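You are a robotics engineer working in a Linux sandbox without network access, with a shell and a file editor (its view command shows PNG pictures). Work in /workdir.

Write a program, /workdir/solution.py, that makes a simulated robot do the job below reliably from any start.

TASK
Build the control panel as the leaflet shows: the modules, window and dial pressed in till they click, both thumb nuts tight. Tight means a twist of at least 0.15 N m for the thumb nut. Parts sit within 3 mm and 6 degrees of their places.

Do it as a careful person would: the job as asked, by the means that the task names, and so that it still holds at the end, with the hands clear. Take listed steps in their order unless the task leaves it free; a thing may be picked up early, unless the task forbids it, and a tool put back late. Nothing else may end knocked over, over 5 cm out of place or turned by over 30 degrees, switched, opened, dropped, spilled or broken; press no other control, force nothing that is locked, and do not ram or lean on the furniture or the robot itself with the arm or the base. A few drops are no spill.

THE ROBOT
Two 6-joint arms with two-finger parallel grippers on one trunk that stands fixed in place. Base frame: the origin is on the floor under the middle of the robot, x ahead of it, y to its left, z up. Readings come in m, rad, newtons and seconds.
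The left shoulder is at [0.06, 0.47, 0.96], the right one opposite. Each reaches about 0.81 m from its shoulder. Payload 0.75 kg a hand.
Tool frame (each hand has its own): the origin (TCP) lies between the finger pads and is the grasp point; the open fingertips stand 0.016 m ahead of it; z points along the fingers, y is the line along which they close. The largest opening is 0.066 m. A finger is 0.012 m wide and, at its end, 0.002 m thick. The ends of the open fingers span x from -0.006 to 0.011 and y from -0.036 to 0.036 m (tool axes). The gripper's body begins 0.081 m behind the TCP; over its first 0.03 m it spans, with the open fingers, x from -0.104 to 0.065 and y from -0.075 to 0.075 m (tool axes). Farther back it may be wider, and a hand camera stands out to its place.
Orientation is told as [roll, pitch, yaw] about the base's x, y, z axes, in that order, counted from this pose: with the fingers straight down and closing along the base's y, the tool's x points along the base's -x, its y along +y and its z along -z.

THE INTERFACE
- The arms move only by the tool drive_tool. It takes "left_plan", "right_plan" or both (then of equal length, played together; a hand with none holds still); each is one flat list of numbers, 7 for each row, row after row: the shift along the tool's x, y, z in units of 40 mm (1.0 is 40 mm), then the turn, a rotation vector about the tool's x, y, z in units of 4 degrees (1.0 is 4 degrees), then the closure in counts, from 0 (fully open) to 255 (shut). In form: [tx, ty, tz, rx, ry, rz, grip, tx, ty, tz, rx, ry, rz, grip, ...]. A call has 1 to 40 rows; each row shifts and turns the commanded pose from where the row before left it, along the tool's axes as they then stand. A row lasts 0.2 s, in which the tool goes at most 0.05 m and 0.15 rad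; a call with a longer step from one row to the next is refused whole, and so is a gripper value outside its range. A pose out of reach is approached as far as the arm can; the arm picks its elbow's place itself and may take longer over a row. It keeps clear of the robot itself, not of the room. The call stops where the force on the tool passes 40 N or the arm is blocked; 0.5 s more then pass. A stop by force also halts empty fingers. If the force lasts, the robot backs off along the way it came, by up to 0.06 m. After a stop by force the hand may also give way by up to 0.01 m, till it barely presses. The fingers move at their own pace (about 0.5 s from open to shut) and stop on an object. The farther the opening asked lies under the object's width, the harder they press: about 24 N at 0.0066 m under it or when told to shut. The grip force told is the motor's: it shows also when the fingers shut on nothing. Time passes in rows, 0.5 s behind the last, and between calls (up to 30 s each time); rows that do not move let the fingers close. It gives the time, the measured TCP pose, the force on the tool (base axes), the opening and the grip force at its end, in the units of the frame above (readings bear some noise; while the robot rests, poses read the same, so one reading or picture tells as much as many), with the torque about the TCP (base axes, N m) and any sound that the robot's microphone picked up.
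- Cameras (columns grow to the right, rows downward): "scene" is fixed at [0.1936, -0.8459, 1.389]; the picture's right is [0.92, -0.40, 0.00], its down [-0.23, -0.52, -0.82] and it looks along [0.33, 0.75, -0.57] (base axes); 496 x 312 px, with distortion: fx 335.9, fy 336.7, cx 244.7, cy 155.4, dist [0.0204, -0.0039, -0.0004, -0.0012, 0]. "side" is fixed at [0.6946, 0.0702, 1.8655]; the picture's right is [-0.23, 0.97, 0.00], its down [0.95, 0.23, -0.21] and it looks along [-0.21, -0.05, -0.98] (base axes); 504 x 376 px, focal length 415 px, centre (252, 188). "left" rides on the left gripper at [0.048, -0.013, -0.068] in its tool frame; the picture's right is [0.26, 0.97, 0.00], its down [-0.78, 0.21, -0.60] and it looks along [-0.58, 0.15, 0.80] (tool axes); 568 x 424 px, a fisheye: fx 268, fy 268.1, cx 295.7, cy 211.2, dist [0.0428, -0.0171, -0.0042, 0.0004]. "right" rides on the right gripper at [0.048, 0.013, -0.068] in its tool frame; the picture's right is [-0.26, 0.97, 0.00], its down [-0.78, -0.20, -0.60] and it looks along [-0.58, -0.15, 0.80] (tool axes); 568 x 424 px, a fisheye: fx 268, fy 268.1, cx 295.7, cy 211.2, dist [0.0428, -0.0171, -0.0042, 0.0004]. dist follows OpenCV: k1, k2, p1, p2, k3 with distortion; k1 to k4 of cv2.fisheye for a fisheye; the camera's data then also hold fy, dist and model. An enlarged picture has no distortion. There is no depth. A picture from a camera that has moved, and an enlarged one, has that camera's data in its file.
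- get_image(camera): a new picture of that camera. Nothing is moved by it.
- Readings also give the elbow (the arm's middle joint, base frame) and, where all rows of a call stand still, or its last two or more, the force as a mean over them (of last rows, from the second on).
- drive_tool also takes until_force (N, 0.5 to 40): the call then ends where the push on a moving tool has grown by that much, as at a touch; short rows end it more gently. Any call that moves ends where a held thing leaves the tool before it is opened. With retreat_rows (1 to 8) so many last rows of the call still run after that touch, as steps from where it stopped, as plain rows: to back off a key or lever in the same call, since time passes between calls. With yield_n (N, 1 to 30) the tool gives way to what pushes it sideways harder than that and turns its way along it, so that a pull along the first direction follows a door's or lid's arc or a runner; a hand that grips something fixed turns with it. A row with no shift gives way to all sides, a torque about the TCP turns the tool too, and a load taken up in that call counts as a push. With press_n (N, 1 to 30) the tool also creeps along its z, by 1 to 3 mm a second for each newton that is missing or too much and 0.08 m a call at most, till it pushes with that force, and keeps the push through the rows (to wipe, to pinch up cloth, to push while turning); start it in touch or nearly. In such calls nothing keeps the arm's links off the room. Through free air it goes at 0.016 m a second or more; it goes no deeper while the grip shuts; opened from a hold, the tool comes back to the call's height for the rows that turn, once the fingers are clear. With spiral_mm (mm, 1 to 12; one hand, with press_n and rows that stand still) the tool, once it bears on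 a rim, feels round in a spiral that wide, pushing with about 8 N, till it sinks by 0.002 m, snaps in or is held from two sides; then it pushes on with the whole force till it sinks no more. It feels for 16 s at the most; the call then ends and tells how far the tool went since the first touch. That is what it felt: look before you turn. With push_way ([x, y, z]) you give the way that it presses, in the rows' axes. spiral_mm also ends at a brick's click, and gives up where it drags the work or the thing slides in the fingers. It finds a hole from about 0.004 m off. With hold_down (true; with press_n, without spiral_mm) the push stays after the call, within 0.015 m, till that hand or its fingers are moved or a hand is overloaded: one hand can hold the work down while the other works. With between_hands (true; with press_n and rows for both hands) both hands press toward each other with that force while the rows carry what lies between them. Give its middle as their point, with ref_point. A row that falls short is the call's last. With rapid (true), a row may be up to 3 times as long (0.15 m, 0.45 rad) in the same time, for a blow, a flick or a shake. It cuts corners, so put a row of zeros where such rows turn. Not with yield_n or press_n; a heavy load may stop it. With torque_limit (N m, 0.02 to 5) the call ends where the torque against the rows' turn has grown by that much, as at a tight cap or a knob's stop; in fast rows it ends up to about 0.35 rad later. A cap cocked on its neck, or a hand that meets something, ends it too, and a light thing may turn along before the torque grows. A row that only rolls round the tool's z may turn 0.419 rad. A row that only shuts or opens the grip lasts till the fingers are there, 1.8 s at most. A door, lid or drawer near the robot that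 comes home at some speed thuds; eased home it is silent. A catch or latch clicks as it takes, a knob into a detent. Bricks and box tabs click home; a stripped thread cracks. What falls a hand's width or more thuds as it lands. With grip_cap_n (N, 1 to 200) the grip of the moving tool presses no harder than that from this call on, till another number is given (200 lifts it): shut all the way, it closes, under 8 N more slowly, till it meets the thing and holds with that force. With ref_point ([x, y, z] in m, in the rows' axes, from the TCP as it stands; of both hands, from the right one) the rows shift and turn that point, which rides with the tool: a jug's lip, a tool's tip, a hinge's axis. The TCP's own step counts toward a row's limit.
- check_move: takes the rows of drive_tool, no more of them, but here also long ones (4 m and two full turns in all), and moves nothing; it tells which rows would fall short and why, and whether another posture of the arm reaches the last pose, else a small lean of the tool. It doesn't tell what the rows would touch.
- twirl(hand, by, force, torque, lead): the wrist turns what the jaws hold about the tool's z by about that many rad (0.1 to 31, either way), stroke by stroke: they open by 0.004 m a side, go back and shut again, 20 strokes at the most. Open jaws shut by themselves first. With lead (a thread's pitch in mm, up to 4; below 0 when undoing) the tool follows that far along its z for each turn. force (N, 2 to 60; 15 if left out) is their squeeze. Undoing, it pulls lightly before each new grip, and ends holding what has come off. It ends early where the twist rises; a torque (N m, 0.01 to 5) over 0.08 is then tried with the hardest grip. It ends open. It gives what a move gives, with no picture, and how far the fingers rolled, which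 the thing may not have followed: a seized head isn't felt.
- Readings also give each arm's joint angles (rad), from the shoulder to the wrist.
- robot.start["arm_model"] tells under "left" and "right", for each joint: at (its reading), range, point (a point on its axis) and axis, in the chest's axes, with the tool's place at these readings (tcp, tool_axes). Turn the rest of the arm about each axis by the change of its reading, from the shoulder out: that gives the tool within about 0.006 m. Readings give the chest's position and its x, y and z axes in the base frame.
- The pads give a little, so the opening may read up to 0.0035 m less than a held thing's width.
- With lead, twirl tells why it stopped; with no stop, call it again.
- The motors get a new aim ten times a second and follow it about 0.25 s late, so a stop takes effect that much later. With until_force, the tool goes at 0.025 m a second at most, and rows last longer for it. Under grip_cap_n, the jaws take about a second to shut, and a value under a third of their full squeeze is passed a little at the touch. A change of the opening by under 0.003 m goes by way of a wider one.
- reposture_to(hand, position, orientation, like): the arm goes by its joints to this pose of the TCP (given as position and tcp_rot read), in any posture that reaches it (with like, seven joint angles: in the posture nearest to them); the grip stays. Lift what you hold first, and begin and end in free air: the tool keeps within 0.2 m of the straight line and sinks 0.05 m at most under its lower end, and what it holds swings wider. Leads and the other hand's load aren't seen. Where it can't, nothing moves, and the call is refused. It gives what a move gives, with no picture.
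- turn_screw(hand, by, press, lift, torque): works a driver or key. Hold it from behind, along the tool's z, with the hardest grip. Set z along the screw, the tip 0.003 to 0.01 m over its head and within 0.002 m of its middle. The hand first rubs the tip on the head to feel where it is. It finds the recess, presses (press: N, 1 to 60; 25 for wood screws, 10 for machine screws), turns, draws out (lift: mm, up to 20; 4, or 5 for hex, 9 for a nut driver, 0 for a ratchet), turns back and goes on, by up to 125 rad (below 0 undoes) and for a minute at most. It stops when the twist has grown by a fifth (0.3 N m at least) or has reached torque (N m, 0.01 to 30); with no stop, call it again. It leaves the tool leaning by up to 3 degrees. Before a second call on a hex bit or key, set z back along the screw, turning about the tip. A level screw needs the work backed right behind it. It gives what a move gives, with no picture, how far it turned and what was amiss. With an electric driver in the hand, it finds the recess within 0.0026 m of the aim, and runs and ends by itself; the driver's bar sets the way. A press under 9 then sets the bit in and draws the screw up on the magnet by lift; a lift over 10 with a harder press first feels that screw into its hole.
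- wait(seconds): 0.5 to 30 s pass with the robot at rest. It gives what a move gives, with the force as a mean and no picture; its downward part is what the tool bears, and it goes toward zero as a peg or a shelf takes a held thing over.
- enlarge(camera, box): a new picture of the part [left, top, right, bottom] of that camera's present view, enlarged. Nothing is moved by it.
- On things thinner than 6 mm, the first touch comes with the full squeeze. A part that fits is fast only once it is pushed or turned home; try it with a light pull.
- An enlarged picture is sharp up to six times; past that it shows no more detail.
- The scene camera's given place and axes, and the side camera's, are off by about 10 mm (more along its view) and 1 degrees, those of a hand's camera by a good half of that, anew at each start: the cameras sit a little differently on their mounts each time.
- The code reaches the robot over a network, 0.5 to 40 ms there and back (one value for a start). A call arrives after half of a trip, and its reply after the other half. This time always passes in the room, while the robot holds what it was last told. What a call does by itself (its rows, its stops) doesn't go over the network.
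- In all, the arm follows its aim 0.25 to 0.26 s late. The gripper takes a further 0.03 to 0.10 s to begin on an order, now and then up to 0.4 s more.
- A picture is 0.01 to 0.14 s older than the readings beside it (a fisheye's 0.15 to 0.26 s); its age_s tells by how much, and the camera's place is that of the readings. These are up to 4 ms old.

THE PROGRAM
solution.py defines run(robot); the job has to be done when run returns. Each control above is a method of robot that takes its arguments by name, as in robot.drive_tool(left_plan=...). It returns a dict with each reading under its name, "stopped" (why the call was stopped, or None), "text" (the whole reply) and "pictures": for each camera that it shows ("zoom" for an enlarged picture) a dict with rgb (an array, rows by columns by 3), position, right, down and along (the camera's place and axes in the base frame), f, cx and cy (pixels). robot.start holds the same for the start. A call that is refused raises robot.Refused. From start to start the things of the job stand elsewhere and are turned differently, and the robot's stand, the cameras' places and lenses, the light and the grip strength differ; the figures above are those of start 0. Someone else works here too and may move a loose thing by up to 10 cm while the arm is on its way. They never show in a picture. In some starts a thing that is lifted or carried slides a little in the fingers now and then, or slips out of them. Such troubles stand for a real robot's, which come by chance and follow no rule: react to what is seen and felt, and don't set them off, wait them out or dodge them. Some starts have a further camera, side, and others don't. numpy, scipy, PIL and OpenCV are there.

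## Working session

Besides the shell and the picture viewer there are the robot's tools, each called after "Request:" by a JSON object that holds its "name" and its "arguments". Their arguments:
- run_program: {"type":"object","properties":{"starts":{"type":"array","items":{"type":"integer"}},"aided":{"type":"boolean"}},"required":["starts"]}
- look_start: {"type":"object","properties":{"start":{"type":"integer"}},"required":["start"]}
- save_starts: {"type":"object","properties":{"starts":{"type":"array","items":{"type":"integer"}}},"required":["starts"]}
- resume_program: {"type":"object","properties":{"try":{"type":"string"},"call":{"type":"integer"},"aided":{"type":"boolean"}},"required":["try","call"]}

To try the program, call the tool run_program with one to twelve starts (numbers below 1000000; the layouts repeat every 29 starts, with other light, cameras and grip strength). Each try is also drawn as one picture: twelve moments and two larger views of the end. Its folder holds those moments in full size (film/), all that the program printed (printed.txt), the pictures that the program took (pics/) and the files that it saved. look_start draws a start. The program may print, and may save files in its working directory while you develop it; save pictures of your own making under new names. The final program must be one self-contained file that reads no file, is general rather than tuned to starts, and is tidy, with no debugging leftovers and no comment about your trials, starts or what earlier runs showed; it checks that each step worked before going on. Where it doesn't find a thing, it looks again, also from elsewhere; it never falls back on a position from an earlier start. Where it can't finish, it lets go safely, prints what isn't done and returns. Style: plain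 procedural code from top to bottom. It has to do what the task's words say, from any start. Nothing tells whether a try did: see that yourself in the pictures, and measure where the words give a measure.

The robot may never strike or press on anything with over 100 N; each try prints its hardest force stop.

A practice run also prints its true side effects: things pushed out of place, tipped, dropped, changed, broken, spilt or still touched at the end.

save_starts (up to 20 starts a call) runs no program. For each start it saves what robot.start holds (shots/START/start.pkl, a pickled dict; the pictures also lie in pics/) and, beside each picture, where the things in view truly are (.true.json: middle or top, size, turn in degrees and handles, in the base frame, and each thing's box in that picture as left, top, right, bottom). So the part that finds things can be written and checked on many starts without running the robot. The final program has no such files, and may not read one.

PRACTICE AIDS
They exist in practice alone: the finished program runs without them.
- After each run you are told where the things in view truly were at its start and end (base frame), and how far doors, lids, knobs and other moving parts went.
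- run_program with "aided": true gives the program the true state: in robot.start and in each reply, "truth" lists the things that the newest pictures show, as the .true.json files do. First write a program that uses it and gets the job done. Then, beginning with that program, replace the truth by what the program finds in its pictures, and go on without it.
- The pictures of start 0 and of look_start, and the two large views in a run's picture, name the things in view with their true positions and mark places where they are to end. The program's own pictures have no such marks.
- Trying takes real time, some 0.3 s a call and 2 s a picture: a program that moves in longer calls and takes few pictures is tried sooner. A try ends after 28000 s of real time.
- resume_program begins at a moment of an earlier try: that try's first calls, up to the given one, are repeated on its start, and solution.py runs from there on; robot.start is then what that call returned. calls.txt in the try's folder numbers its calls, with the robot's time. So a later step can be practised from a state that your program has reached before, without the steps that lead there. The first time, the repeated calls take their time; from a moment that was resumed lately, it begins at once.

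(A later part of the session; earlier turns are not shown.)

```bash
cd /workdir; cat src/00_head.py src/20_parts.py src/40_arms.py
```

```text
"""Builds the control panel of the leaflet with two arms and their hand cameras."""
import re
from contextlib import suppress

import cv2
import numpy as np
from scipy import ndimage
from scipy.optimize import least_squares
from scipy.spatial.transform import Rotation

MM = 0.001
DEG = np.pi / 180
X, Y, Z = np.eye(3)


# ---------------------------------------------------------------- poses

def unit(v):
    return v / (np.linalg.norm(v, axis=-1, keepdims=True) + 1e-12)


def turn(vector):
    return cv2.Rodrigues(np.asarray(vector, float))[0]


def turn_vector(rotation):
    return Rotation.from_matrix(rotation).as_rotvec()


def frame(rotation=None, place=(0, 0, 0)):
    pose = np.eye(4)
    if rotation is not None:
        pose[:3, :3] = rotation
    pose[:3, 3] = place
    return pose


def inverse(pose):
    return frame(pose[:3, :3].T, -pose[:3, :3].T @ pose[:3, 3])


def carry(pose, points):
    return points @ pose[:3, :3].T + pose[:3, 3]


def nudged(pose, step):
    """The pose shifted by step[:3] and turned about its origin by step[3:], in the outer axes."""
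    return frame(turn(step[3:]) @ pose[:3, :3], pose[:3, 3] + step[:3])


def shifted(pose, shift):
    return frame(pose[:3, :3], pose[:3, 3] + shift)


def difference(pose, other):
    """The step that nudges other onto pose."""
    return np.r_[pose[:3, 3] - other[:3, 3], turn_vector(pose[:3, :3] @ other[:3, :3].T)]


def yaw_of(pose):
    return np.arctan2(pose[1, 0], pose[0, 0])


def spread(shift, angle):
    """Covariance of a step, from standard deviations in mm and degrees, for all axes or for each."""
    return np.diag(np.r_[np.ones(3) * shift * MM, np.ones(3) * angle * DEG] ** 2)


# ---------------------------------------------------------------- the kit
# A part's x runs along the panel to the right, its y to the back, its z up from its foot.

BUTTON_SPOTS = [(-24, -25), (4, -25), (32, -25), (60, -25), (94, -25), (100, 22)]
POST_SPOTS = [(-138, 0), (138, 0)]


def socket(x, y, width, depth, top):
    outer = (width + 5.7, None) if depth is None else (width + 5.35, depth + 5.35)
    inner = (width + 0.8, None if depth is None else depth + 0.8)
    return prism(x, y, *outer, 2, top, holes=[(x, y, *inner)], shade=1, weight=(1, 0.3))


def chamfered(width, height, chamfer):
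    return (prism(0, 0, width, None, chamfer, height - chamfer),
            prism(0, 0, width - 2 * chamfer, None, 0, chamfer, weight=(0, 0.3)),
            prism(0, 0, width - 2 * chamfer, None, height - chamfer, height, weight=(0.3, 0)))


def digit(x):
    return prism(x, 0.3, 12.4, 16.5, 17.95, 17.95, holes=[(x, 4.3, 9.6, 5.8), (x, -3.3, 9.6, 6.5)], shade=1,
                 weight=(0.5, 0))


STATION = shape(
    3,
    prism(0, 22, 897, 500, -9, 0, weight=(0.3, 0)),
    *[prism(x, y, 23, None, 0, 6, holes=[(x, y, 15, None)]) for x in (-310, -260, -210) for y in (-27.7, 27.7)],
    *[prism(x, -137, 8, 80, 0, 9) for x in (-98, 81)], *[prism(247.5, y, 112, 8, 0, 9) for y in (-132, 57.5)])
HOUSING = shape(
    2,
    prism(0, 0, 306, 102, 0, 19.5, holes=[(0, 0, 300, 96)]), prism(0, 0, 300, 96, 0, 3, weight=(0.3, 0)),
    *[prism(x, 0, 3, 92, 3, 8, shade=1, weight=(0.5, 0)) for x in (-80, 0, 80)],
    *[prism(x, y, width, None, foot, top, bevel) for x, y in POST_SPOTS
      for width, foot, top, bevel in ((18, 3, 8, 0), (12, 8, 30, 1.2), (5.7, 30, 45, 1))])
BOARD = shape(
    2,
    prism(0, 0, 296, 92, 0, 2, holes=[(x, y, 13, None) for x, y in POST_SPOTS], weight=(1, 0)),
    *[socket(x, y, 14, None, 11.9) for x, y in BUTTON_SPOTS],
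    socket(-54, -29, 14, None, 5.9), socket(124, -28, 18, 12, 6.7), socket(32, 20, 80, 30, 6.7),
    socket(-85, 0, 28, 28, 6.7), socket(-122, 27, 20, 15, 6.7), socket(-122, -27, 20, 15, 6.7),
    prism(-35, 18, 26, 24, 2, 19, 0.6), prism(128, 34, 8, None, 2, 12, 0.6), prism(-58, 37, 8, None, 2, 12, 0.6))
FASCIA = shape(
    2,
    prism(0, 0, 306, 102, 10, 13, weight=(1, 0),
          holes=[(-85, 0, 41.3, None), (32, 20, 71.4, 23.5), *[(x, y, 6.6, None) for x, y in POST_SPOTS],
                 *[(x, y, 15.3, None) for x, y in BUTTON_SPOTS]]),
    prism(0, 0, 306, 102, 0, 10, holes=[(0, 0, 300, 96)], weight=(0, 0.3)))
SELECTOR = shape(1, prism(0, 0, 28, 28, 0, 12, 0.6), prism(0, 0, 6, None, 12, 35.2),
                 prism(0, 0, 4.4, None, 35.2, 36, weight=(0.5, 0)))
DISPLAY = shape(1.5, prism(0, 0, 80, 30, 0, 18, 0.6), prism(0, -10, 70.6, 2.1, 17.95, 17.95, shade=1),
                digit(-19.4), digit(0.4), digit(17.4))
BUZZER = shape(0.7, *chamfered(14, 15, 1), prism(0, 0, 3.1, None, 14.97, 14.97, shade=1, weight=(2, 0)))
PLUG = shape(1, prism(0, 0, 18, 12, 0, 17, 0.6))
RELAY = shape(1, prism(0, 0, 20, 15, 0, 16, 0.6))
BUTTON = shape(0.8, *chamfered(14, 30, 1.5))
RING = shape(1, prism(0, 0, 37, None, 0, 1.5, holes=[(0, 0, 8.3, None)], weight=(0, 0)),
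             prism(0, 0, 40, None, 1.5, 8.5, holes=[(0, 0, 6.8, None)]),
             prism(0, 0, 37, None, 8.5, 10, holes=[(0, 0, 8.3, None)], weight=(0.5, 0)))
NUT = shape(0.8, prism(0, 0, 14, None, 0, 4.8, holes=[(0, 0, 6.6, None)], weight=(0, 0.5)),
            prism(0, 0, 22, None, 4.8, 15.2, weight=(1, 0.5)),
            prism(0, 0, 20.4, None, 15.2, 16, holes=[(0, 0, 6.6, None)], weight=(1, 0)))
DIAL = shape(1.5, prism(0, 0, 46, None, 0, 18.7, 1))
WINDOW = shape(1.5, prism(0, 0, 70.6, 22.6, 0, 4.5, weight=(0, 0.3)),
               prism(0, 0, 78, 32, 4.5, 12, 0.4, holes=[(0, 0, 68, 23)], weight=(1, 0.5)))
LEAFLET = shape(20, prism(0, 150, 440, 300, -4, 0))
RACK_CORNER = frame(None, np.array([600, 0, 0]) * MM)
LEAFLET_STAND = frame(turn(60 * DEG * X), np.array([-30, 116, 0]) * MM)


def kind(model, folds, colour, pinches=(), ups=(Z,), reversible=False):
    """A kind of thing. It looks the same in so many turns about its z, or in all if folds is 0.

    colour bounds its redness, blueness and lightness, as logarithms against the mat's.
    A pinch is a place to grip it: middle, the closing line's angles from its y, width, drawback.
    ups are the axes that may point upward while it lies about. A reversible thing has no top or bottom.
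    """
    alike = [turn(Z * yaw) @ flip for yaw in np.linspace(0, 2 * np.pi, folds or 24, endpoint=False)
             for flip in [np.eye(3), turn(np.pi * X)][:1 + reversible]]
    return {"model": model, "folds": folds, "colour": np.reshape(colour, (3, 2)), "pinches": pinches, "ups": ups,
            "reversible": reversible, "alike": np.array([frame(rotation) for rotation in alike])}


def box_pinches(width, depth, height):
    return [((0, 0, height), (90, 270), width, 0), ((0, 0, height), ACROSS, depth, 0)]


ACROSS, ANY_WAY = (0, 180), range(0, 360, 15)
PALE_GREY = (-0.04, 0.04, 0.035, 0.12, -1.0, 1.2)
BUTTON_PINCHES = [((0, 0, 20), ANY_WAY, 14, 0)]
KINDS = {
    "station": kind(STATION, 1, (-0.2, 0.2, -0.2, 0.2, -1.0, 1.0)),
    "housing": kind(HOUSING, 2, (-0.12, 0.04, 0.04, 0.2, -2.5, 0.0)),
    "circuit board": kind(BOARD, 1, (-2.0, -0.15, -1.0, -0.06, -2.0, 0.5),
                          [((x, -25, 7.5), range(half - 15, half + 16, 15), 19.7, abs(x) / 60)
                           for x in (-24, 4, 32) for half in ACROSS]),
    "fascia": kind(FASCIA, 1, (0.0, 0.06, -0.03, 0.05, -0.2, 1.2),
                   [((x, y, 10), ACROSS, width, drawback + x / 40)
                    for x in (13, 30) for y, width, drawback in ((41.4, 19.3, 0), (-21.4, 59.3, 1))]),
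    "selector switch": kind(SELECTOR, 4, (0.225, 0.6, -0.7, -0.05, -1.8, 0.4),
                            box_pinches(28, 28, 7.5) + [((0, 0, z), ANY_WAY, 6, z / 10 - 1) for z in (20, 29)], (Z, X)),
    "display": kind(DISPLAY, 1, (-0.25, 0.04, 0.04, 0.25, -3.5, 0.1),
                    [((x, 0, 11), ACROSS, 30, abs(x) / 25) for x in (-20, 0, 20)], (Z, Y)),
    "buzzer": kind(BUZZER, 0, (-0.14, 0.07, -0.01, 0.15, -3.5, -0.1), [((0, 0, 9), ANY_WAY, 14, 0)], (Z, X)),
    "coding plug": kind(PLUG, 2, (0.35, 0.85, -2.0, -0.17, -1.8, 0.7), box_pinches(18, 12, 9.5), (Z, X, Y), True),
    "relay": kind(RELAY, 2, (-2.0, -0.04, 0.22, 1.2, -2.0, 0.7), box_pinches(20, 15, 9), (Z, X, Y), True),
    "grey button": kind(BUTTON, 0, PALE_GREY, BUTTON_PINCHES, (Z, X), True),
    "green button": kind(BUTTON, 0, (-2.0, -0.3, -1.2, -0.18, -1.5, 0.8), BUTTON_PINCHES, (Z, X), True),
    "red button": kind(BUTTON, 0, (0.35, 2.0, -0.28, 0.15, -2.5, 0.5), BUTTON_PINCHES, (Z, X), True),
    "light ring": kind(RING, 0, (-0.16, -0.04, 0.05, 0.16, -0.7, 1.2), [((0, 0, 5.5), ANY_WAY, 40, 0)], (Z,), True),
    "thumb nut": kind(NUT, 0, (0.0, 0.14, -0.05, 0.11, -1.5, 1.2), [((0, 0, 9), ANY_WAY, 22, 0)], (Z, X)),
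    "dial": dict(kind(DIAL, 0, PALE_GREY, [((0, 0, 9), ANY_WAY, 46, 0)]), alike=np.eye(4)[None]),
    "window": kind(WINDOW, 2, (-0.25, 0.06, -0.08, 0.2, -3.5, -0.6),
                   [((x, 0, 8.5), ACROSS, 32, abs(x) / 25) for x in (-20, 0, 20)]),
}

# The leaflet's steps: the part, and its seat in the housing's frame in mm.
STEPS = [
    ("circuit board", (0, 0, 8)),
    ("selector switch", (-85, 0, 10)), ("display", (32, 20, 10)),
    ("buzzer", (-54, -29, 10)), ("coding plug", (124, -28, 10)), ("relay", (-122, 27, 10)), ("relay", (-122, -27, 10)),
    *[(colour + " button", (x, y, 10)) for colour, (x, y) in zip(["grey"] * 4 + ["green", "red"], BUTTON_SPOTS)],
    ("light ring", (-85, 0, 22)),
    ("fascia", (0, 0, 20)),
    *[("thumb nut", (x, y, 33)) for x, y in POST_SPOTS],
    ("dial", (-85, 0, 34)), ("window", (32, 20, 28.5)),
]


# ---------------------------------------------------------------- the arms

JOINTS = [0, 1, 3, 4, 5, 6]
TOOL_DOWN = np.diag([-1.0, 1.0, -1.0])
TOOL_LENGTH = 0.2
ARM_LENGTH = 0.606
HAND_RADIUS = 0.135
FULL_GAP = 0.066
STIFFNESS = np.array([70, 220, 200, 50, 60, 20])
# How far a joint's command has to lead it to turn it backward, and forward; and how that grows with the reach.
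LAG = np.array([[-5, 0.5, -17, -2.5, -2.5, -4.5], [5.5, 2, -1, 2, 1.5, 5.5]]) * 1e-3
LAG_BY_REACH = np.array([[0, -72, 0, 0, 0, 0], [0, -19, 0, 0, 0, 0]]) * 1e-3


def chain(arm, angles):
    """The tool's pose at these joint angles, and its derivative by them."""
    pose, axes, points = np.eye(4), [], []
    for axis, point, angle in zip(arm["axes"], arm["points"], angles - arm["at"]):
        axes.append(pose[:3, :3] @ axis)
        points.append(carry(pose, point))
        rotation = turn(axis * angle)
        pose = pose @ frame(rotation, point - rotation @ point)
    pose = pose @ arm["tool"]
    return pose, np.hstack([np.cross(axes, pose[:3, 3] - points), axes]).T


def solve(arm, pose, angles):
    """The joint angles near the given ones that bring the tool to the pose."""
    for _ in range(8):
        reached, slope = chain(arm, angles)
        step = np.linalg.solve(slope.T @ slope + 1e-6 * np.eye(6), slope.T @ difference(pose, reached))
        angles = angles + step / max(1, np.abs(step).max() / 0.4)
        if np.abs(step).max() < 2e-3:
            break
    return angles


def take_readings(arm, reply):
    name = arm["name"]
    rotation = Rotation.from_euler("xyz", reply[name + "_tcp_rot"]).as_matrix() @ TOOL_DOWN
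    arm["read"] = frame(rotation, reply[name + "_position"])
    arm["angles"] = solve(arm, arm["read"], np.array(reply[name + "_joint angles"])[JOINTS])
    arm["gap"] = reply[name + "_finger_gap"]
    arm["sounds"] += re.findall("snap|pop", str(reply.get("heard")))


def make_arm(robot, name):
    model = robot.start["arm_model"][name]
    chest = frame(np.transpose(robot.start["chest axes"]), robot.start["chest position"])
    arm = {"robot": robot, "name": name, "grip": 0, "lag": np.zeros(6), "in step": False, "sounds": [],
           "errors": np.zeros(12), "white": np.full(3, 4.8), "rack": frame(None, 9 * X),
           "at": np.array(model["at"])[JOINTS], "points": carry(chest, np.array(model["point"])[JOINTS]),
           "axes": unit(np.array(model["axis"])[JOINTS] @ chest[:3, :3].T),
           "tool": chest @ frame(turn(turn_vector(np.transpose(model["tool_axes"]))), model["tcp"])}
    arm["shoulder"] = arm["points"][1]
    take_readings(arm, robot.start)
    arm["lens"] = robot.start["pictures"][name]
    arm["mount"] = inverse(arm["read"]) @ picture_pose(arm["lens"])
    return arm


def tool_pose(arm):
    """Where the tool truly is, allowing for the joints' zero errors."""
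    return chain(arm, arm["angles"] + arm["errors"][:6])[0]


def drive(arm, aims, rest=0, **options):
    """Commands the joint angles in aims one row each, then rests for so many rows."""
    last, plan = chain(arm, arm["angles"] + arm["lag"])[0], []
    for angles in aims:
        pose = chain(arm, angles)[0]
        step = inverse(last) @ pose
        shift, vector = step[:3, 3], turn_vector(step[:3, :3])
        count = int(max(np.linalg.norm(shift) / 0.049, np.linalg.norm(vector) / (0.44 if "rapid" in options else 0.148))) + 1
        for k in range(count):
            plan += [*(turn(-vector * k / count) @ shift / count / 0.04), *(vector / count / (4 * DEG)), arm["grip"]]
        last = pose
    plan += [0, 0, 0, 0, 0, 0, arm["grip"]] * rest
    aim = aims[-1] if len(aims) else arm["angles"] + arm["lag"]
    for first in range(0, len(plan), 280):
        rows = [float(number) for number in plan[first:first + 280]]
        reply = arm["robot"].drive_tool(**{arm["name"] + "_plan": rows}, **options)
        take_readings(arm, reply)
        arm["lag"] = aim - arm["angles"]
        if reply["stopped"]:
            arm["lag"], arm["in step"] = np.zeros(6), False
            raise RuntimeError(reply["stopped"])
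        if "out of reach" in reply["text"]:
            arm["lag"], arm["in step"] = np.clip(arm["lag"], *(LAG + 0.5 * LAG_BY_REACH)), False
            raise RuntimeError(f"the {arm['name']} arm falls short")
    return reply


def get_in_step(arm):
    """Commands the pose at which the arm stands, if it isn't known what pose is commanded."""
    pose, angles = arm["read"], arm["angles"]
    if not arm["in step"]:
        with suppress(arm["robot"].Refused):
            take_readings(arm, arm["robot"].reposture_to(
                hand=arm["name"], position=pose[:3, 3].tolist(), like=np.insert(angles, 2, 0).tolist(),
                orientation=Rotation.from_matrix(pose[:3, :3] @ TOOL_DOWN).as_euler("xyz").tolist()))
            arm["lag"], arm["in step"] = angles - arm["angles"], True
        note(" in step", arm["in step"], arm["lag"] * 1e3)


def lean_and_twist(arm, pose):
    """The tool's lean from the upright, and its roll from having the camera toward the shoulder."""
    axis = np.cross(-Z, pose[:3, 2])
    lean = unit(axis) * np.arctan2(np.linalg.norm(axis), -pose[2, 2])
    side = turn(-lean) @ pose[:3, 0]
    inward = arm["shoulder"] - carry(pose, -TOOL_LENGTH * Z)
    return lean, np.arctan2(inward[0] * side[1] - inward[1] * side[0], inward[:2] @ side[:2])


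def posed(arm, place, lean, twist):
    leaning = turn(lean)
    inward = arm["shoulder"] - place - TOOL_LENGTH * leaning[:, 2]
    return frame(leaning @ turn(Z * (np.arctan2(-inward[1], -inward[0]) + twist)) @ TOOL_DOWN, place)


def from_rack(arm, tools, shifts=0.0):
    """The level way from the rack beside the bench to the body of the hand."""
    body = carry(inverse(arm["rack"]), tools[..., :3, 3] - 0.11 * tools[..., :3, 2] + shifts)
    return np.minimum(body[..., :2], -1e-6) @ arm["rack"][:3, :2].T


def between(arm, start, end, pace=1.0):
    """The poses of a straight move, one for each row, bent where it would overstretch the arm or near the rack."""
    ends = [np.hstack([pose[:3, 3], *lean_and_twist(arm, pose)]) for pose in (start, end)]
    change = ends[1] - ends[0]
    angle = max(np.linalg.norm(change[3:]), np.linalg.norm(difference(end, start)[3:]))
    count = int(max(np.linalg.norm(change[:3]) / 0.04, angle / 0.13) / pace) + 1
    for state in np.linspace(*ends, count + 1)[1:]:
        pose = posed(arm, state[:3], state[3:6], state[6])
        away = from_rack(arm, pose)
        pose = shifted(pose, unit(away) * max(0, HAND_RADIUS - np.linalg.norm(away)))
        wrist = carry(pose, -TOOL_LENGTH * Z) - arm["shoulder"]
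        yield shifted(pose, unit(wrist) * min(0, ARM_LENGTH - 0.007 - np.linalg.norm(wrist)))


def push(arm, targets, rest=0, **options):
    """Leads the tool through (pose, force) pairs, one a row.

    Each joint's command leads it by enough to overcome its friction, and to press with the force by its softness.
    """
    angles, before, lag, aims = arm["angles"] + arm["errors"][:6], arm["angles"], arm["lag"], []
    for pose, force in targets:
        angles = solve(arm, pose, angles)
        aim = angles - arm["errors"][:6] + force @ chain(arm, angles)[1][:3] / STIFFNESS
        reach = np.linalg.norm((carry(pose, -0.15 * Z) - arm["shoulder"])[:2])
        before, lag = aim, np.clip(lag + 8 * (aim - before), *(LAG + reach * LAG_BY_REACH))
        aims.append(aim + lag)
    return drive(arm, aims, rest, **options)


def move(arm, *poses, pace=1.0, rest=0):
    """Takes the tool along straight lines through the poses."""
    get_in_step(arm)
    legs = zip((tool_pose(arm), *poses), poses)
    push(arm, [(pose, np.zeros(3)) for start, end in legs for pose in between(arm, start, end, pace)], rest)


def set_gap(arm, gap):
    """Sets the opening that the next rows ask for."""
    arm["grip"] = float(np.clip(255 * (1 - gap / FULL_GAP), 0, 255))
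```

```bash
cd /workdir; cat src/70_handling.py src/80_job.py
```

```text
# ---------------------------------------------------------------- picking up and putting down

def approach(arm, pose, tolerance, *lead_in):
    """Comes to the pose by way of the offsets in lead_in, and corrects its aim till it is within tolerance mm."""
    move(arm, *[shifted(pose, offset * MM) for offset in lead_in], pose, pace=0.4, rest=1)
    blocked = 0
    for attempt in range(5):
        miss = difference(pose, tool_pose(arm))
        note("  approach", miss[:3] / MM, np.round(arm["lag"] * 1e3))
        if np.linalg.norm(miss[:3]) < (tolerance + 0.25 * attempt) * MM:
            return
        blocked += miss[2] < -3.5 * MM
        if blocked > 1:
            raise RuntimeError("something is in the way")
        move(arm, nudged(pose, 0.15 * miss))


def relax(arm, rest=0):
    """Leaves the tool where it is, with no push."""
    push(arm, [(tool_pose(arm), -0.5 * Z)], rest)


def lift(arm, height, rest=0):
    pose = tool_pose(arm)
    move(arm, shifted(pose, 2 * MM * Z), shifted(pose, 0.3 * height * Z), shifted(pose, height * Z), pace=0.4, rest=rest)


def grasp(bench, thing, choice):
    """Closes the fingers on the thing, after a last look at it from just above."""
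    arm = choice["arm"]
    set_gap(arm, choice["gap"])
    travel(bench, arm, shifted(thing["pose"] @ choice["reach"], 0.035 * Z))
    if thing["seat"] is not None:
        seen = sight_panel(bench, look(arm, carry(thing["pose"] @ choice["reach"], PAD), 0.12))
    else:
        target = carry(thing["pose"] @ choice["reach"], PAD) if is_large(thing) else middle_of(thing)
        view, others = look(arm, target, min(thing["model"]["radius"], 0.1) + 0.02), neighbours(bench, thing, thing["pose"])
        score, pose = recognise(view, thing, [shifted(thing["pose"], z * MM * Z) for z in (0, -3, 3)], 9, others)
        note(" hover", score, difference(pose, thing["pose"]) / U)
        show(view, thing["model"], pose, others, score)
        seen = score > 0.5
        thing["pose"] = pose if seen else thing["pose"]
    if not seen:
        raise RuntimeError(f"the {thing['name']} isn't where it was")
    approach(arm, thing["pose"] @ choice["reach"], 1.8, 25 * Z)
    set_gap(arm, 0)
    drive(arm, [], 3)
    note(" gap", arm["gap"] / MM, choice["width"] / MM)
    if not choice["width"] - 4 * MM < arm["gap"] < choice["width"] + 6 * MM:
        release(bench, arm, choice["gap"])
        raise RuntimeError(f"the fingers missed the {thing['name']}")


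def release(bench, arm, gap):
    """Opens the fingers where they are, and lifts them clear."""
    hold, bench["hold"] = bench["hold"], None
    relax(arm)
    if hold:
        hold["thing"]["pose"] = tool_pose(arm) @ inverse(hold["grip"])
    set_gap(arm, gap)
    drive(arm, [], 3)
    lift(arm, 0.035)


def check_hold(bench):
    """Measures how the thing lies in the fingers. It may slide and pivot between the pads, and seldom cants."""
    hold = bench["hold"]
    arm, thing = hold["arm"], hold["thing"]
    if arm["gap"] < hold["width"] - 4 * MM:
        raise RuntimeError(f"the {thing['name']} has slipped out of the fingers")
    pad = carry(tool_pose(arm), PAD)
    target = pad if is_large(thing) else carry(tool_pose(arm) @ inverse(hold["grip"]), thing["model"]["middle"])
    view = look(arm, target, min(thing["model"]["radius"], 0.1) + 0.012)
    tool, score, pose = tool_pose(arm), -1, None
    axes = np.kron(np.eye(2), tool[:3, :3])
    for enough, most_pitch, most_cant in ((0.72, 5, 0), (0.66, 50, 0), (0, 45, 30)):
        angles = sorted(np.mgrid[-most_cant:most_cant + 1:5, -most_pitch:most_pitch + 1:5, :1].reshape(3, -1).T * DEG,
                        key=np.linalg.norm)
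        guesses = [tool @ pivoted(angle) @ inverse(hold["grip"]) for angle in angles]
        doubt = spread(4, 8) if most_cant or is_large(thing) else spread([4, 1, 4], [0.7, 5, 0.7])
        result = recognise(view, thing, guesses, 4 + most_pitch / 10, (), axes @ doubt @ axes.T)
        note(" hold", result[0], difference(inverse(tool) @ result[1], inverse(hold["grip"])) / U)
        if result[0] > score + 0.07:
            score, pose = result
        if score > enough:
            break
    show(view, thing["model"], pose, (), score)
    if score < 0.42:
        raise RuntimeError(f"the {thing['name']} can't be made out between the fingers")
    thing["pose"], hold["grip"] = pose, inverse(pose) @ tool


def set_down(bench, pose):
    """Puts the held thing down at about that pose."""
    hold = bench["hold"]
    arm, tool = hold["arm"], pose @ hold["grip"]
    move(arm, shifted(tool, 8 * MM * Z), shifted(tool, 4 * MM * Z), shifted(tool, -MM * Z), pace=0.15, rest=1)
    for _ in range(3):
        before = tool_pose(arm)
        move(arm, shifted(before, -3 * MM * Z))
        if before[2, 3] - tool_pose(arm)[2, 3] < 1.2 * MM:
            break
    note(" set down", difference(tool_pose(arm), tool) / U)
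    release(bench, arm, opening(hold["width"], 7))


def let_go(bench):
    """Ends a try that went wrong: puts down what is held, and lifts the hands clear."""
    hold = bench["hold"]
    if hold:
        arm, thing = hold["arm"], hold["thing"]
        thing["pose"] = tool_pose(arm) @ inverse(hold["grip"])
        try:
            relax(arm, rest=2)
            if arm["gap"] > 3 * MM:
                pose = best_stopover(bench, hold, hold["stops"])[1]
                travel(bench, arm, shifted(pose @ hold["grip"], 0.02 * Z))
                set_down(bench, pose)
            else:
                middle = middle_of(thing)
                thing["pose"] = resting(thing["model"], thing["pose"][:3, :3], middle, height_map(bench, [thing])[cells(middle)])
        except RuntimeError:
            release(bench, arm, opening(hold["width"], 5))
        bench["hold"] = None
    for arm in bench["arms"]:
        if tool_pose(arm)[2, 3] < bench["station"][2, 3] + 0.06:
            lift(arm, 0.04)


# ---------------------------------------------------------------- fitting parts to their seats

# How far above its seat a part first meets the socket or the peg that it goes into or over, in mm.
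ENTRY = {"circuit board": 22, "selector switch": 4.7, "display": 4.7, "buzzer": 3.9, "coding plug": 4.7, "relay": 4.7,
         "grey button": 9.9, "green button": 9.9, "red button": 9.9, "light ring": 24, "fascia": 15, "thumb nut": 12,
         "dial": 12, "window": 4.5}
# For the parts that go over pegs: the radius of the peg, the height of the hole's mouth in the part, and its tipping.
PEGS = {"circuit board": (6, 0, 0.27), "light ring": (3, 0, 0.15), "fascia": (3, 10, 0.12), "thumb nut": (3, 0, 0.15),
        "dial": (3, 0, 0.15)}
CLICKING = ("selector switch", "display", "buzzer", "coding plug", "relay", "window", "dial")


def height_over(hold, goal):
    """How far the held thing is above the goal, in mm."""
    return ((tool_pose(hold["arm"]) @ inverse(hold["grip"]))[2, 3] - goal[2, 3]) / MM


def entry_pose(thing, goal, way, tipping, ahead, height):
    """The part's pose so many mm along its way and over the seat's rim, tipped so that the rims dip into each other."""
    (_, _, *half), _ = thing["model"]["solids"][0]["section"]
    if thing["name"] in PEGS:
        radius, mouth, angle = PEGS[thing["name"]]
        pivot, slope = np.r_[-radius * way, mouth] * MM, -angle * way
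    else:
        pivot, slope = np.r_[way * half, 0], way * MM / half
    rotation = turn(tipping * np.array([-slope[1], slope[0], 0]))
    return goal @ frame(rotation, pivot - rotation @ pivot + np.r_[ahead * way, ENTRY[thing["name"]] + height] * MM)


def entry_way(hold, goal, zones):
    """The direction in which to slide the part in: clear of obstacles, and one in which the arm is stiff."""
    arm, thing = hold["arm"], hold["thing"]
    inward = unit((arm["shoulder"] - goal[:3, 3]) @ goal[:3, :2])
    if thing["folds"]:
        ways = np.array([[x * (not is_large(thing)), y] for x in (-1, 1) for y in (-1, 1)])
    else:
        ways = [turn(Z * angle * DEG)[:2, :2] @ inward for angle in range(0, 360, 30)]

    def cost(way):
        tools = np.array([entry_pose(thing, goal, way, 1, ahead, 0) for ahead in (-9, 2)]) @ hold["grip"]
        along = unit(way) @ inward
        return strain(arm, tools).max() + crowding(zones, tools[1], hold["width"]) - 1.5 * along ** 2

    return min(ways, key=cost)


def slide_in(bench, goal):
    """Draws the tipped part along till the rims catch, and rights it."""
    hold = bench["hold"]
    arm, thing = hold["arm"], hold["thing"]
    way = entry_way(hold, goal, danger_zones(height_map(bench, [thing])))
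    forward = unit(goal[:3, :2] @ way)

    def tool_at(*place):
        return entry_pose(thing, goal, way, *place) @ hold["grip"]

    back, beyond, dip = (-3, 2.5, -2) if thing["name"] in PEGS else (-4, 3.5, -3)
    if thing["name"] == "circuit board":
        back, beyond, dip = -6.5, 3.5, -4.5
        approach(arm, tool_at(1, 0, 18), 1.5)
        move(arm, tool_at(1, 0, 7), tool_at(1, back, 5), pace=0.1)
    else:
        approach(arm, tool_at(1, back - 1, 4), 2, 8 * Z)
    # Tipping, way and height in mm, and the pushes down and forward in N.
    drawing = [(1, back, 0, 0, 0), *[(1, ahead, dip, 0, 0.5) for ahead in np.linspace(back, beyond, 6)]]
    righting = [(tipping, beyond, min(dip, -3), 1, beyond / 3.5) for tipping in (0.8, 0.6, 0.4, 0.2, 0, -0.12)]
    righting.append((0, beyond - 0.5, -4, 1, 0))
    for stages in (drawing[:2], drawing[2:], righting):
        reply = push(arm, [(tool_at(*place), along * forward - down * Z) for *place, down, along in stages])
        note(" slid", forward[:2], difference(tool_pose(arm) @ inverse(hold["grip"]), entry_pose(thing, goal, way, stages[-1][0], 0, 0))[:3] / MM, reply[arm["name"] + "_ft_force"][2])


def lower(bench, goal, enough):
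    """Lowers the part to the goal, circling where it is held up. Tells whether it has got within enough mm of it."""
    hold = bench["hold"]
    arm, radius = hold["arm"], 0
    start = tool_pose(arm)
    while radius < 4 and not (hold["thing"]["name"] in CLICKING and not clicks_missing(bench)):
        start[2, 3], height = tool_pose(arm)[2, 3], height_over(hold, goal)
        angles = np.linspace(0, 2 * np.pi, 11 if radius else 1)
        drop = np.clip(height + 1, 2.5, 3 if radius else 6)
        shifts = [*np.c_[radius * np.cos(angles), radius * np.sin(angles), 0 * angles - drop / 2], -drop * Z]
        reply = push(arm, [(shifted(start, shift * MM), 0.5 * unit(shift * [1, 1, 0]) - 2 * Z) for shift in shifts], 1)
        note(" down", radius, difference(tool_pose(arm) @ inverse(hold["grip"]), goal) / U, reply[arm["name"] + "_ft_force"][2])
        sunk = height - height_over(hold, goal)
        if height - sunk < enough and (sunk < drop - 1 or height - sunk < 0.5):
            break
        if radius and sunk > 1:
            start[:2, 3] = tool_pose(arm)[:2, 3]
        radius = radius + 1.2 if sunk < 1 else 0
    return radius < 4


def clicks_missing(bench):
    """How many parts have yet to click: a part snaps as it goes home, and pops if it comes out again."""
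    return max(0, len(bench["sounds"]) - 2 * bench["sounds"].count("snap"))


def press_down(bench, arm):
    """Presses ever harder till all the clicks that are due have been heard."""
    tool = tool_pose(arm)
    for force in (10, 15, 20, 25):
        if clicks_missing(bench):
            push(arm, [(tool, -(force - 3) * Z), (tool, -force * Z)], 1)
            note("  press", force, difference(tool_pose(arm), tool)[:3] / MM)


def press_again(bench, thing):
    """Grips a part that is in its seat, presses it down and lets it go."""
    zones = danger_zones(height_map(bench, [thing]))
    choice = best_grip(bench, thing, np.tile(grips_of(thing)[2], (2, 1)), zones)
    note(" press again", thing["name"], choice["cost"])
    if choice["cost"] < 15:
        grasp(bench, thing, choice)
        press_down(bench, choice["arm"])
        release(bench, choice["arm"], opening(choice["width"], 3))


def goals_of(bench, thing, seat):
    """The poses in which the thing sits right on the seat."""
    goal = bench["things"][0]["pose"] @ seat
    return np.array([reoriented(thing["model"], goal, (goal @ other)[:3, :3]) for other in thing["alike"]])


def hover_over(thing, goal, grip, height=32):
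    """The tool's pose so many mm over the seat's entry, drawn back till the camera sees the seat past the part."""
    tool = goal @ grip
    return shifted(tool, ((ENTRY[thing["name"]] + height) * Z - 0.4 * height * unit(tool[:3, 0] * [1, 1, 0])) * MM)


def put_in_seat(bench, seat, which):
    """Brings the held part into its seat, and presses it home."""
    hold = bench["hold"]
    arm, thing = hold["arm"], hold["thing"]
    name = thing["name"]
    if name in CLICKING and not clicks_missing(bench):
        bench["sounds"][:] = ["due"]
    for attempt in range(1 if is_large(thing) else 3):
        over = hover_over(thing, goals_of(bench, thing, seat)[which], hold["grip"])
        if attempt:
            lift(arm, 0.015)
            move(arm, over, rest=2)
        else:
            travel(bench, arm, over)
        check_hold(bench)
        if not is_large(thing) and not sight_panel(bench, look(arm, goals_of(bench, thing, seat)[0][:3, 3], 0.11)):
            raise RuntimeError("the panel isn't where it was")
        goal = goals_of(bench, thing, seat)[which]
        if goal[2, 2] < 0:
            which, upright = which - 1, goals_of(bench, thing, seat)[which - 1]
            goal, hold["grip"] = upright, inverse(upright) @ goal @ hold["grip"]
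        slide_in(bench, goal)
        if lower(bench, goal, {"fascia": 3.5, "thumb nut": 9}.get(name, ENTRY[name] / 2)):
            break
        truth(arm, name)
    else:
        raise RuntimeError(f"the {name} doesn't go into its seat")
    if name in CLICKING or name == "light ring":
        press_down(bench, arm)
    release(bench, arm, opening(hold["width"], 3))
    truth(arm, name)


def is_on_panel(bench, thing):
    return (np.abs(carry(inverse(bench["things"][0]["pose"]), middle_of(thing))[:2]) < [0.17, 0.07]).all()


def carry_toward_seat(bench, thing, seat):
    """Takes the part into its seat, or to the next stopover on the way."""
    thing["origin"] = thing["pose"]
    choice, stops = plan_route(bench, thing, goals_of(bench, thing, seat))
    if choice["cost"] >= 80:
        raise RuntimeError(f"there is no way to grip the {thing['name']}")
    arm, reach = choice["arm"], thing["pose"] @ choice["reach"]
    note(" plan", arm["name"], choice["cost"], "lean", np.arccos(min(1, -reach[2, 2])) / DEG, "width", choice["width"] / MM, "stretch", stretch(arm, reach) / MM)
    goal = goals_of(bench, thing, seat)[0]
    if is_large(thing) and strain(arm, goal @ choice["grip"]) < 15 and not is_on_panel(bench, thing):
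        set_gap(arm, FULL_GAP)
        travel(bench, arm, hover_over(thing, goal, choice["grip"], 110))
        if not sight_panel(bench, look(arm, goal[:3, 3], 0.2)):
            raise RuntimeError("the panel isn't where it was")
    stale = is_large(thing) and is_on_panel(bench, thing)
    thing["failed"].append(reach[:3, :3])
    grasp(bench, thing, choice)
    thing["handled"] = True
    hold = bench["hold"] = dict(choice, thing=thing, stops=stops)
    lift(arm, 0.03, 2)
    check_hold(bench)
    zones = danger_zones(height_map(bench, [thing]))
    (cost,), (which,) = seating_costs(arm, thing, goals_of(bench, thing, seat), hold["grip"][None], [hold["width"]], zones)
    detour, pose = best_stopover(bench, hold, stops)
    note(" seat cost", cost, "detour", detour)
    if cost < detour + 1.5 and not stale:
        put_in_seat(bench, seat, which)
    else:
        travel(bench, arm, shifted(pose @ hold["grip"], 0.02 * Z))
        check_hold(bench)
        set_down(bench, pose)
    thing["failed"].pop()


# ---------------------------------------------------------------- the job

def handiest_place(bench, seats, leeway):
    """Where the panel can be slid to so that the seats lie best in reach, and how much better that is."""
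    housing = bench["things"][0]
    pose, station = housing["pose"], bench["station"]
    heights = height_map(bench, [thing for thing in bench["things"] if thing["seat"] is not None])
    room = cv2.distanceTransform((np.abs(heights - station[2, 3]) < MM).astype(np.uint8), cv2.DIST_L2, 3) * CELL
    border = carry(pose, rim(HOUSING["solids"][0]["section"], 4 * MM)[0])
    x, y = np.mgrid[-0.25:0.251:0.005, -0.06:0.031:0.005].reshape(2, -1)
    shifts = np.vstack([np.zeros(3), np.c_[x, y, 0 * x] @ station[:3, :3].T])
    spots = carry(pose, np.array(seats) * MM) + shifts[:, None]
    spans = np.min([np.linalg.norm((spots - arm["shoulder"])[..., :2], axis=2) for arm in bench["arms"]], 0)
    costs = ((np.maximum(spans - UPRIGHT_SPAN, 0) / leeway) ** 2).mean(1) + np.linalg.norm(shifts, axis=1) / 0.2
    needed = min(room[cells(border)].min() - MM, 8 * MM)
    for i in np.argsort(costs):
        if room[cells(border + np.linspace(0, shifts[i], 30)[:, None])].min() >= needed:
            return shifted(pose, shifts[i]), costs[0] - costs[i]


def slide_panel(bench, target):
    """Grips a bare stud, or a nut that isn't tight yet, and slides the panel toward the target pose."""
    housing, loose = bench["things"][0], []
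    housing["pinches"] = []
    for x, y in POST_SPOTS:
        stud = carry(housing["pose"], np.array([x, y, 42]) * MM)
        nuts = [nut for nut in things_named(bench, "thumb nut")
                if nut["pose"] is not None and np.linalg.norm(middle_of(nut) - stud) < 0.012]
        if not nuts or nuts[0]["seat"] is None:
            housing["pinches"].append(((x, y, 45), ANY_WAY, 22, 0) if nuts else ((x, y, 38.5), ANY_WAY, 6, 0))
            loose += nuts
    grips = grips_of(housing)[0]
    way = np.linalg.norm((target @ grips - housing["pose"] @ grips)[:, :2, 3], axis=1)
    onward = np.array([strain(arm, target @ grips) for arm in bench["arms"]]) + (way.max() - way) / 0.003
    choice = best_grip(bench, housing, onward, danger_zones(height_map(bench, [housing, *loose])))
    if choice["cost"] >= 80:
        raise RuntimeError("the panel's studs are out of reach")
    arm = choice["arm"]
    note(" slide panel", arm["name"], choice["cost"], difference(target, housing["pose"]) / U)
    grasp(bench, housing, choice)
    start = housing["pose"]
    end = nudged(start, difference(target, start) * [1, 1, 0, 0, 0, 1])
    try:
        move(arm, end @ inverse(start) @ tool_pose(arm), pace=0.15)
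        place_panel(bench, end)
    finally:
        release(bench, arm, choice["gap"])
    find_panel(bench)
    for nut in loose:
        nut["pose"] = housing["pose"] @ inverse(start) @ nut["pose"]
    note(" slid panel", difference(target, housing["pose"]) / U)


def bring_into_reach(bench, seats, leeway):
    for _ in range(4):
        target, gain = handiest_place(bench, seats, leeway)
        if gain < 0.15:
            break
        slide_panel(bench, target)


def is_seated(bench, thing, seat):
    """Whether the part, which has just been looked at, is in its seat; a nut may still be up its stud."""
    if np.linalg.norm(difference(thing["pose"], bench["things"][0]["pose"] @ seat)[:3]) > 0.03:
        return False
    if is_large(thing):
        off = inverse(bench["things"][0]["pose"] @ seat) @ thing["pose"]
        note(" seated?", difference(off, np.eye(4)) / U)
        return abs(yaw_of(off)) < 10 * DEG and np.abs(carry(off, thing["model"]["corners"][::2])[:, 2]).max() < 5 * MM
    view = look(nearest_arm(bench, middle_of(thing)), middle_of(thing), 0.14)
    if not sight_panel(bench, view):
        find_panel(bench)
    goal = min(goals_of(bench, thing, seat), key=lambda goal: np.linalg.norm(difference(thing["pose"], goal)[3:]))
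    if thing["name"] == "thumb nut":
        goal = shifted(goal, np.clip(thing["pose"][2, 3] - goal[2, 3], 0, 6 * MM) * Z)
    sight, miss = unit(middle_of(thing) - view["pose"][:3, 3]), middle_of(thing) - carry(goal, thing["model"]["middle"])
    angles = np.abs(difference(thing["pose"], goal)[3:]) / DEG
    note(" seated?", miss / MM, angles)
    return (np.linalg.norm(miss - 0.55 * (miss @ sight) * sight) < 3 * MM and np.hypot(*angles[:2]) < 8
            and (angles[2] < 4.5 or len(thing["alike"]) >= 24))


def press_home(bench, part):
    """Presses the clicking parts again while a click is missing, those nearest to this part first."""
    others = [thing for thing in bench["things"] if thing["seat"] is not None and "pop" in bench["sounds"]]
    for thing in [part] + sorted(others, key=lambda thing: np.linalg.norm(middle_of(thing) - middle_of(part))):
        if thing["name"] in CLICKING and clicks_missing(bench):
            press_again(bench, thing)


def is_done(bench, thing, seat):
    """Looks for the part, and if it is in its seat, makes it fast. Tells whether that has come about."""
    name = thing["name"]
    if bench["sounds"][:1] == ["due"] and not clicks_missing(bench) and name != "dial":
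        return True
    find(bench, thing)
    if not is_seated(bench, thing, seat):
        return False
    if name == "thumb nut":
        screw_down(bench, thing)
    elif not is_large(thing):
        press_home(bench, thing)
    return bench["sounds"] != ["due"]


def fit_part(bench, number):
    """Does one step of the leaflet, looking and trying again till it is done."""
    name, place = STEPS[number]
    seat = frame(None, np.array(place) * MM)
    spot = carry(bench["things"][0]["pose"], seat[:3, 3])
    loose = [thing for thing in things_named(bench, name) if thing["seat"] is None]
    thing = min(loose, key=lambda t: 9 if t["pose"] is None else np.linalg.norm(middle_of(t) - spot))
    bench["sounds"].clear()
    for attempt in range(8):
        try:
            note("STEP", number, name, attempt, "call", calls(bench))
            if name == "thumb nut":
                bring_into_reach(bench, [place], 0.015)
            elif number == 1:
                bring_into_reach(bench, [place for _, place in STEPS], 0.07)
            if is_done(bench, thing, seat):
                thing["seat"] = seat
                place_panel(bench, panel_top(bench)["pose"] @ inverse(panel_top(bench)["seat"]))
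                note("DONE", name, bench["sounds"])
                return
            carry_toward_seat(bench, thing, seat)
        except RuntimeError as trouble:
            note("TROUBLE", str(trouble)[:150])
            with suppress(RuntimeError):
                let_go(bench)
                if "panel" in str(trouble):
                    find_panel(bench)
    raise LookupError(f"the {name} doesn't get into its seat")


def run(robot):
    robot = Log(robot)
    bench = take_stock(robot)
    find_front(bench)
    for number in ONLY:
        try:
            fit_part(bench, number)
        except LookupError as trouble:
            note("GIVE UP", trouble)
            if number == 0 or robot.last["time"] > 1900:
                break
    for arm in bench["arms"]:
        park(arm)
```

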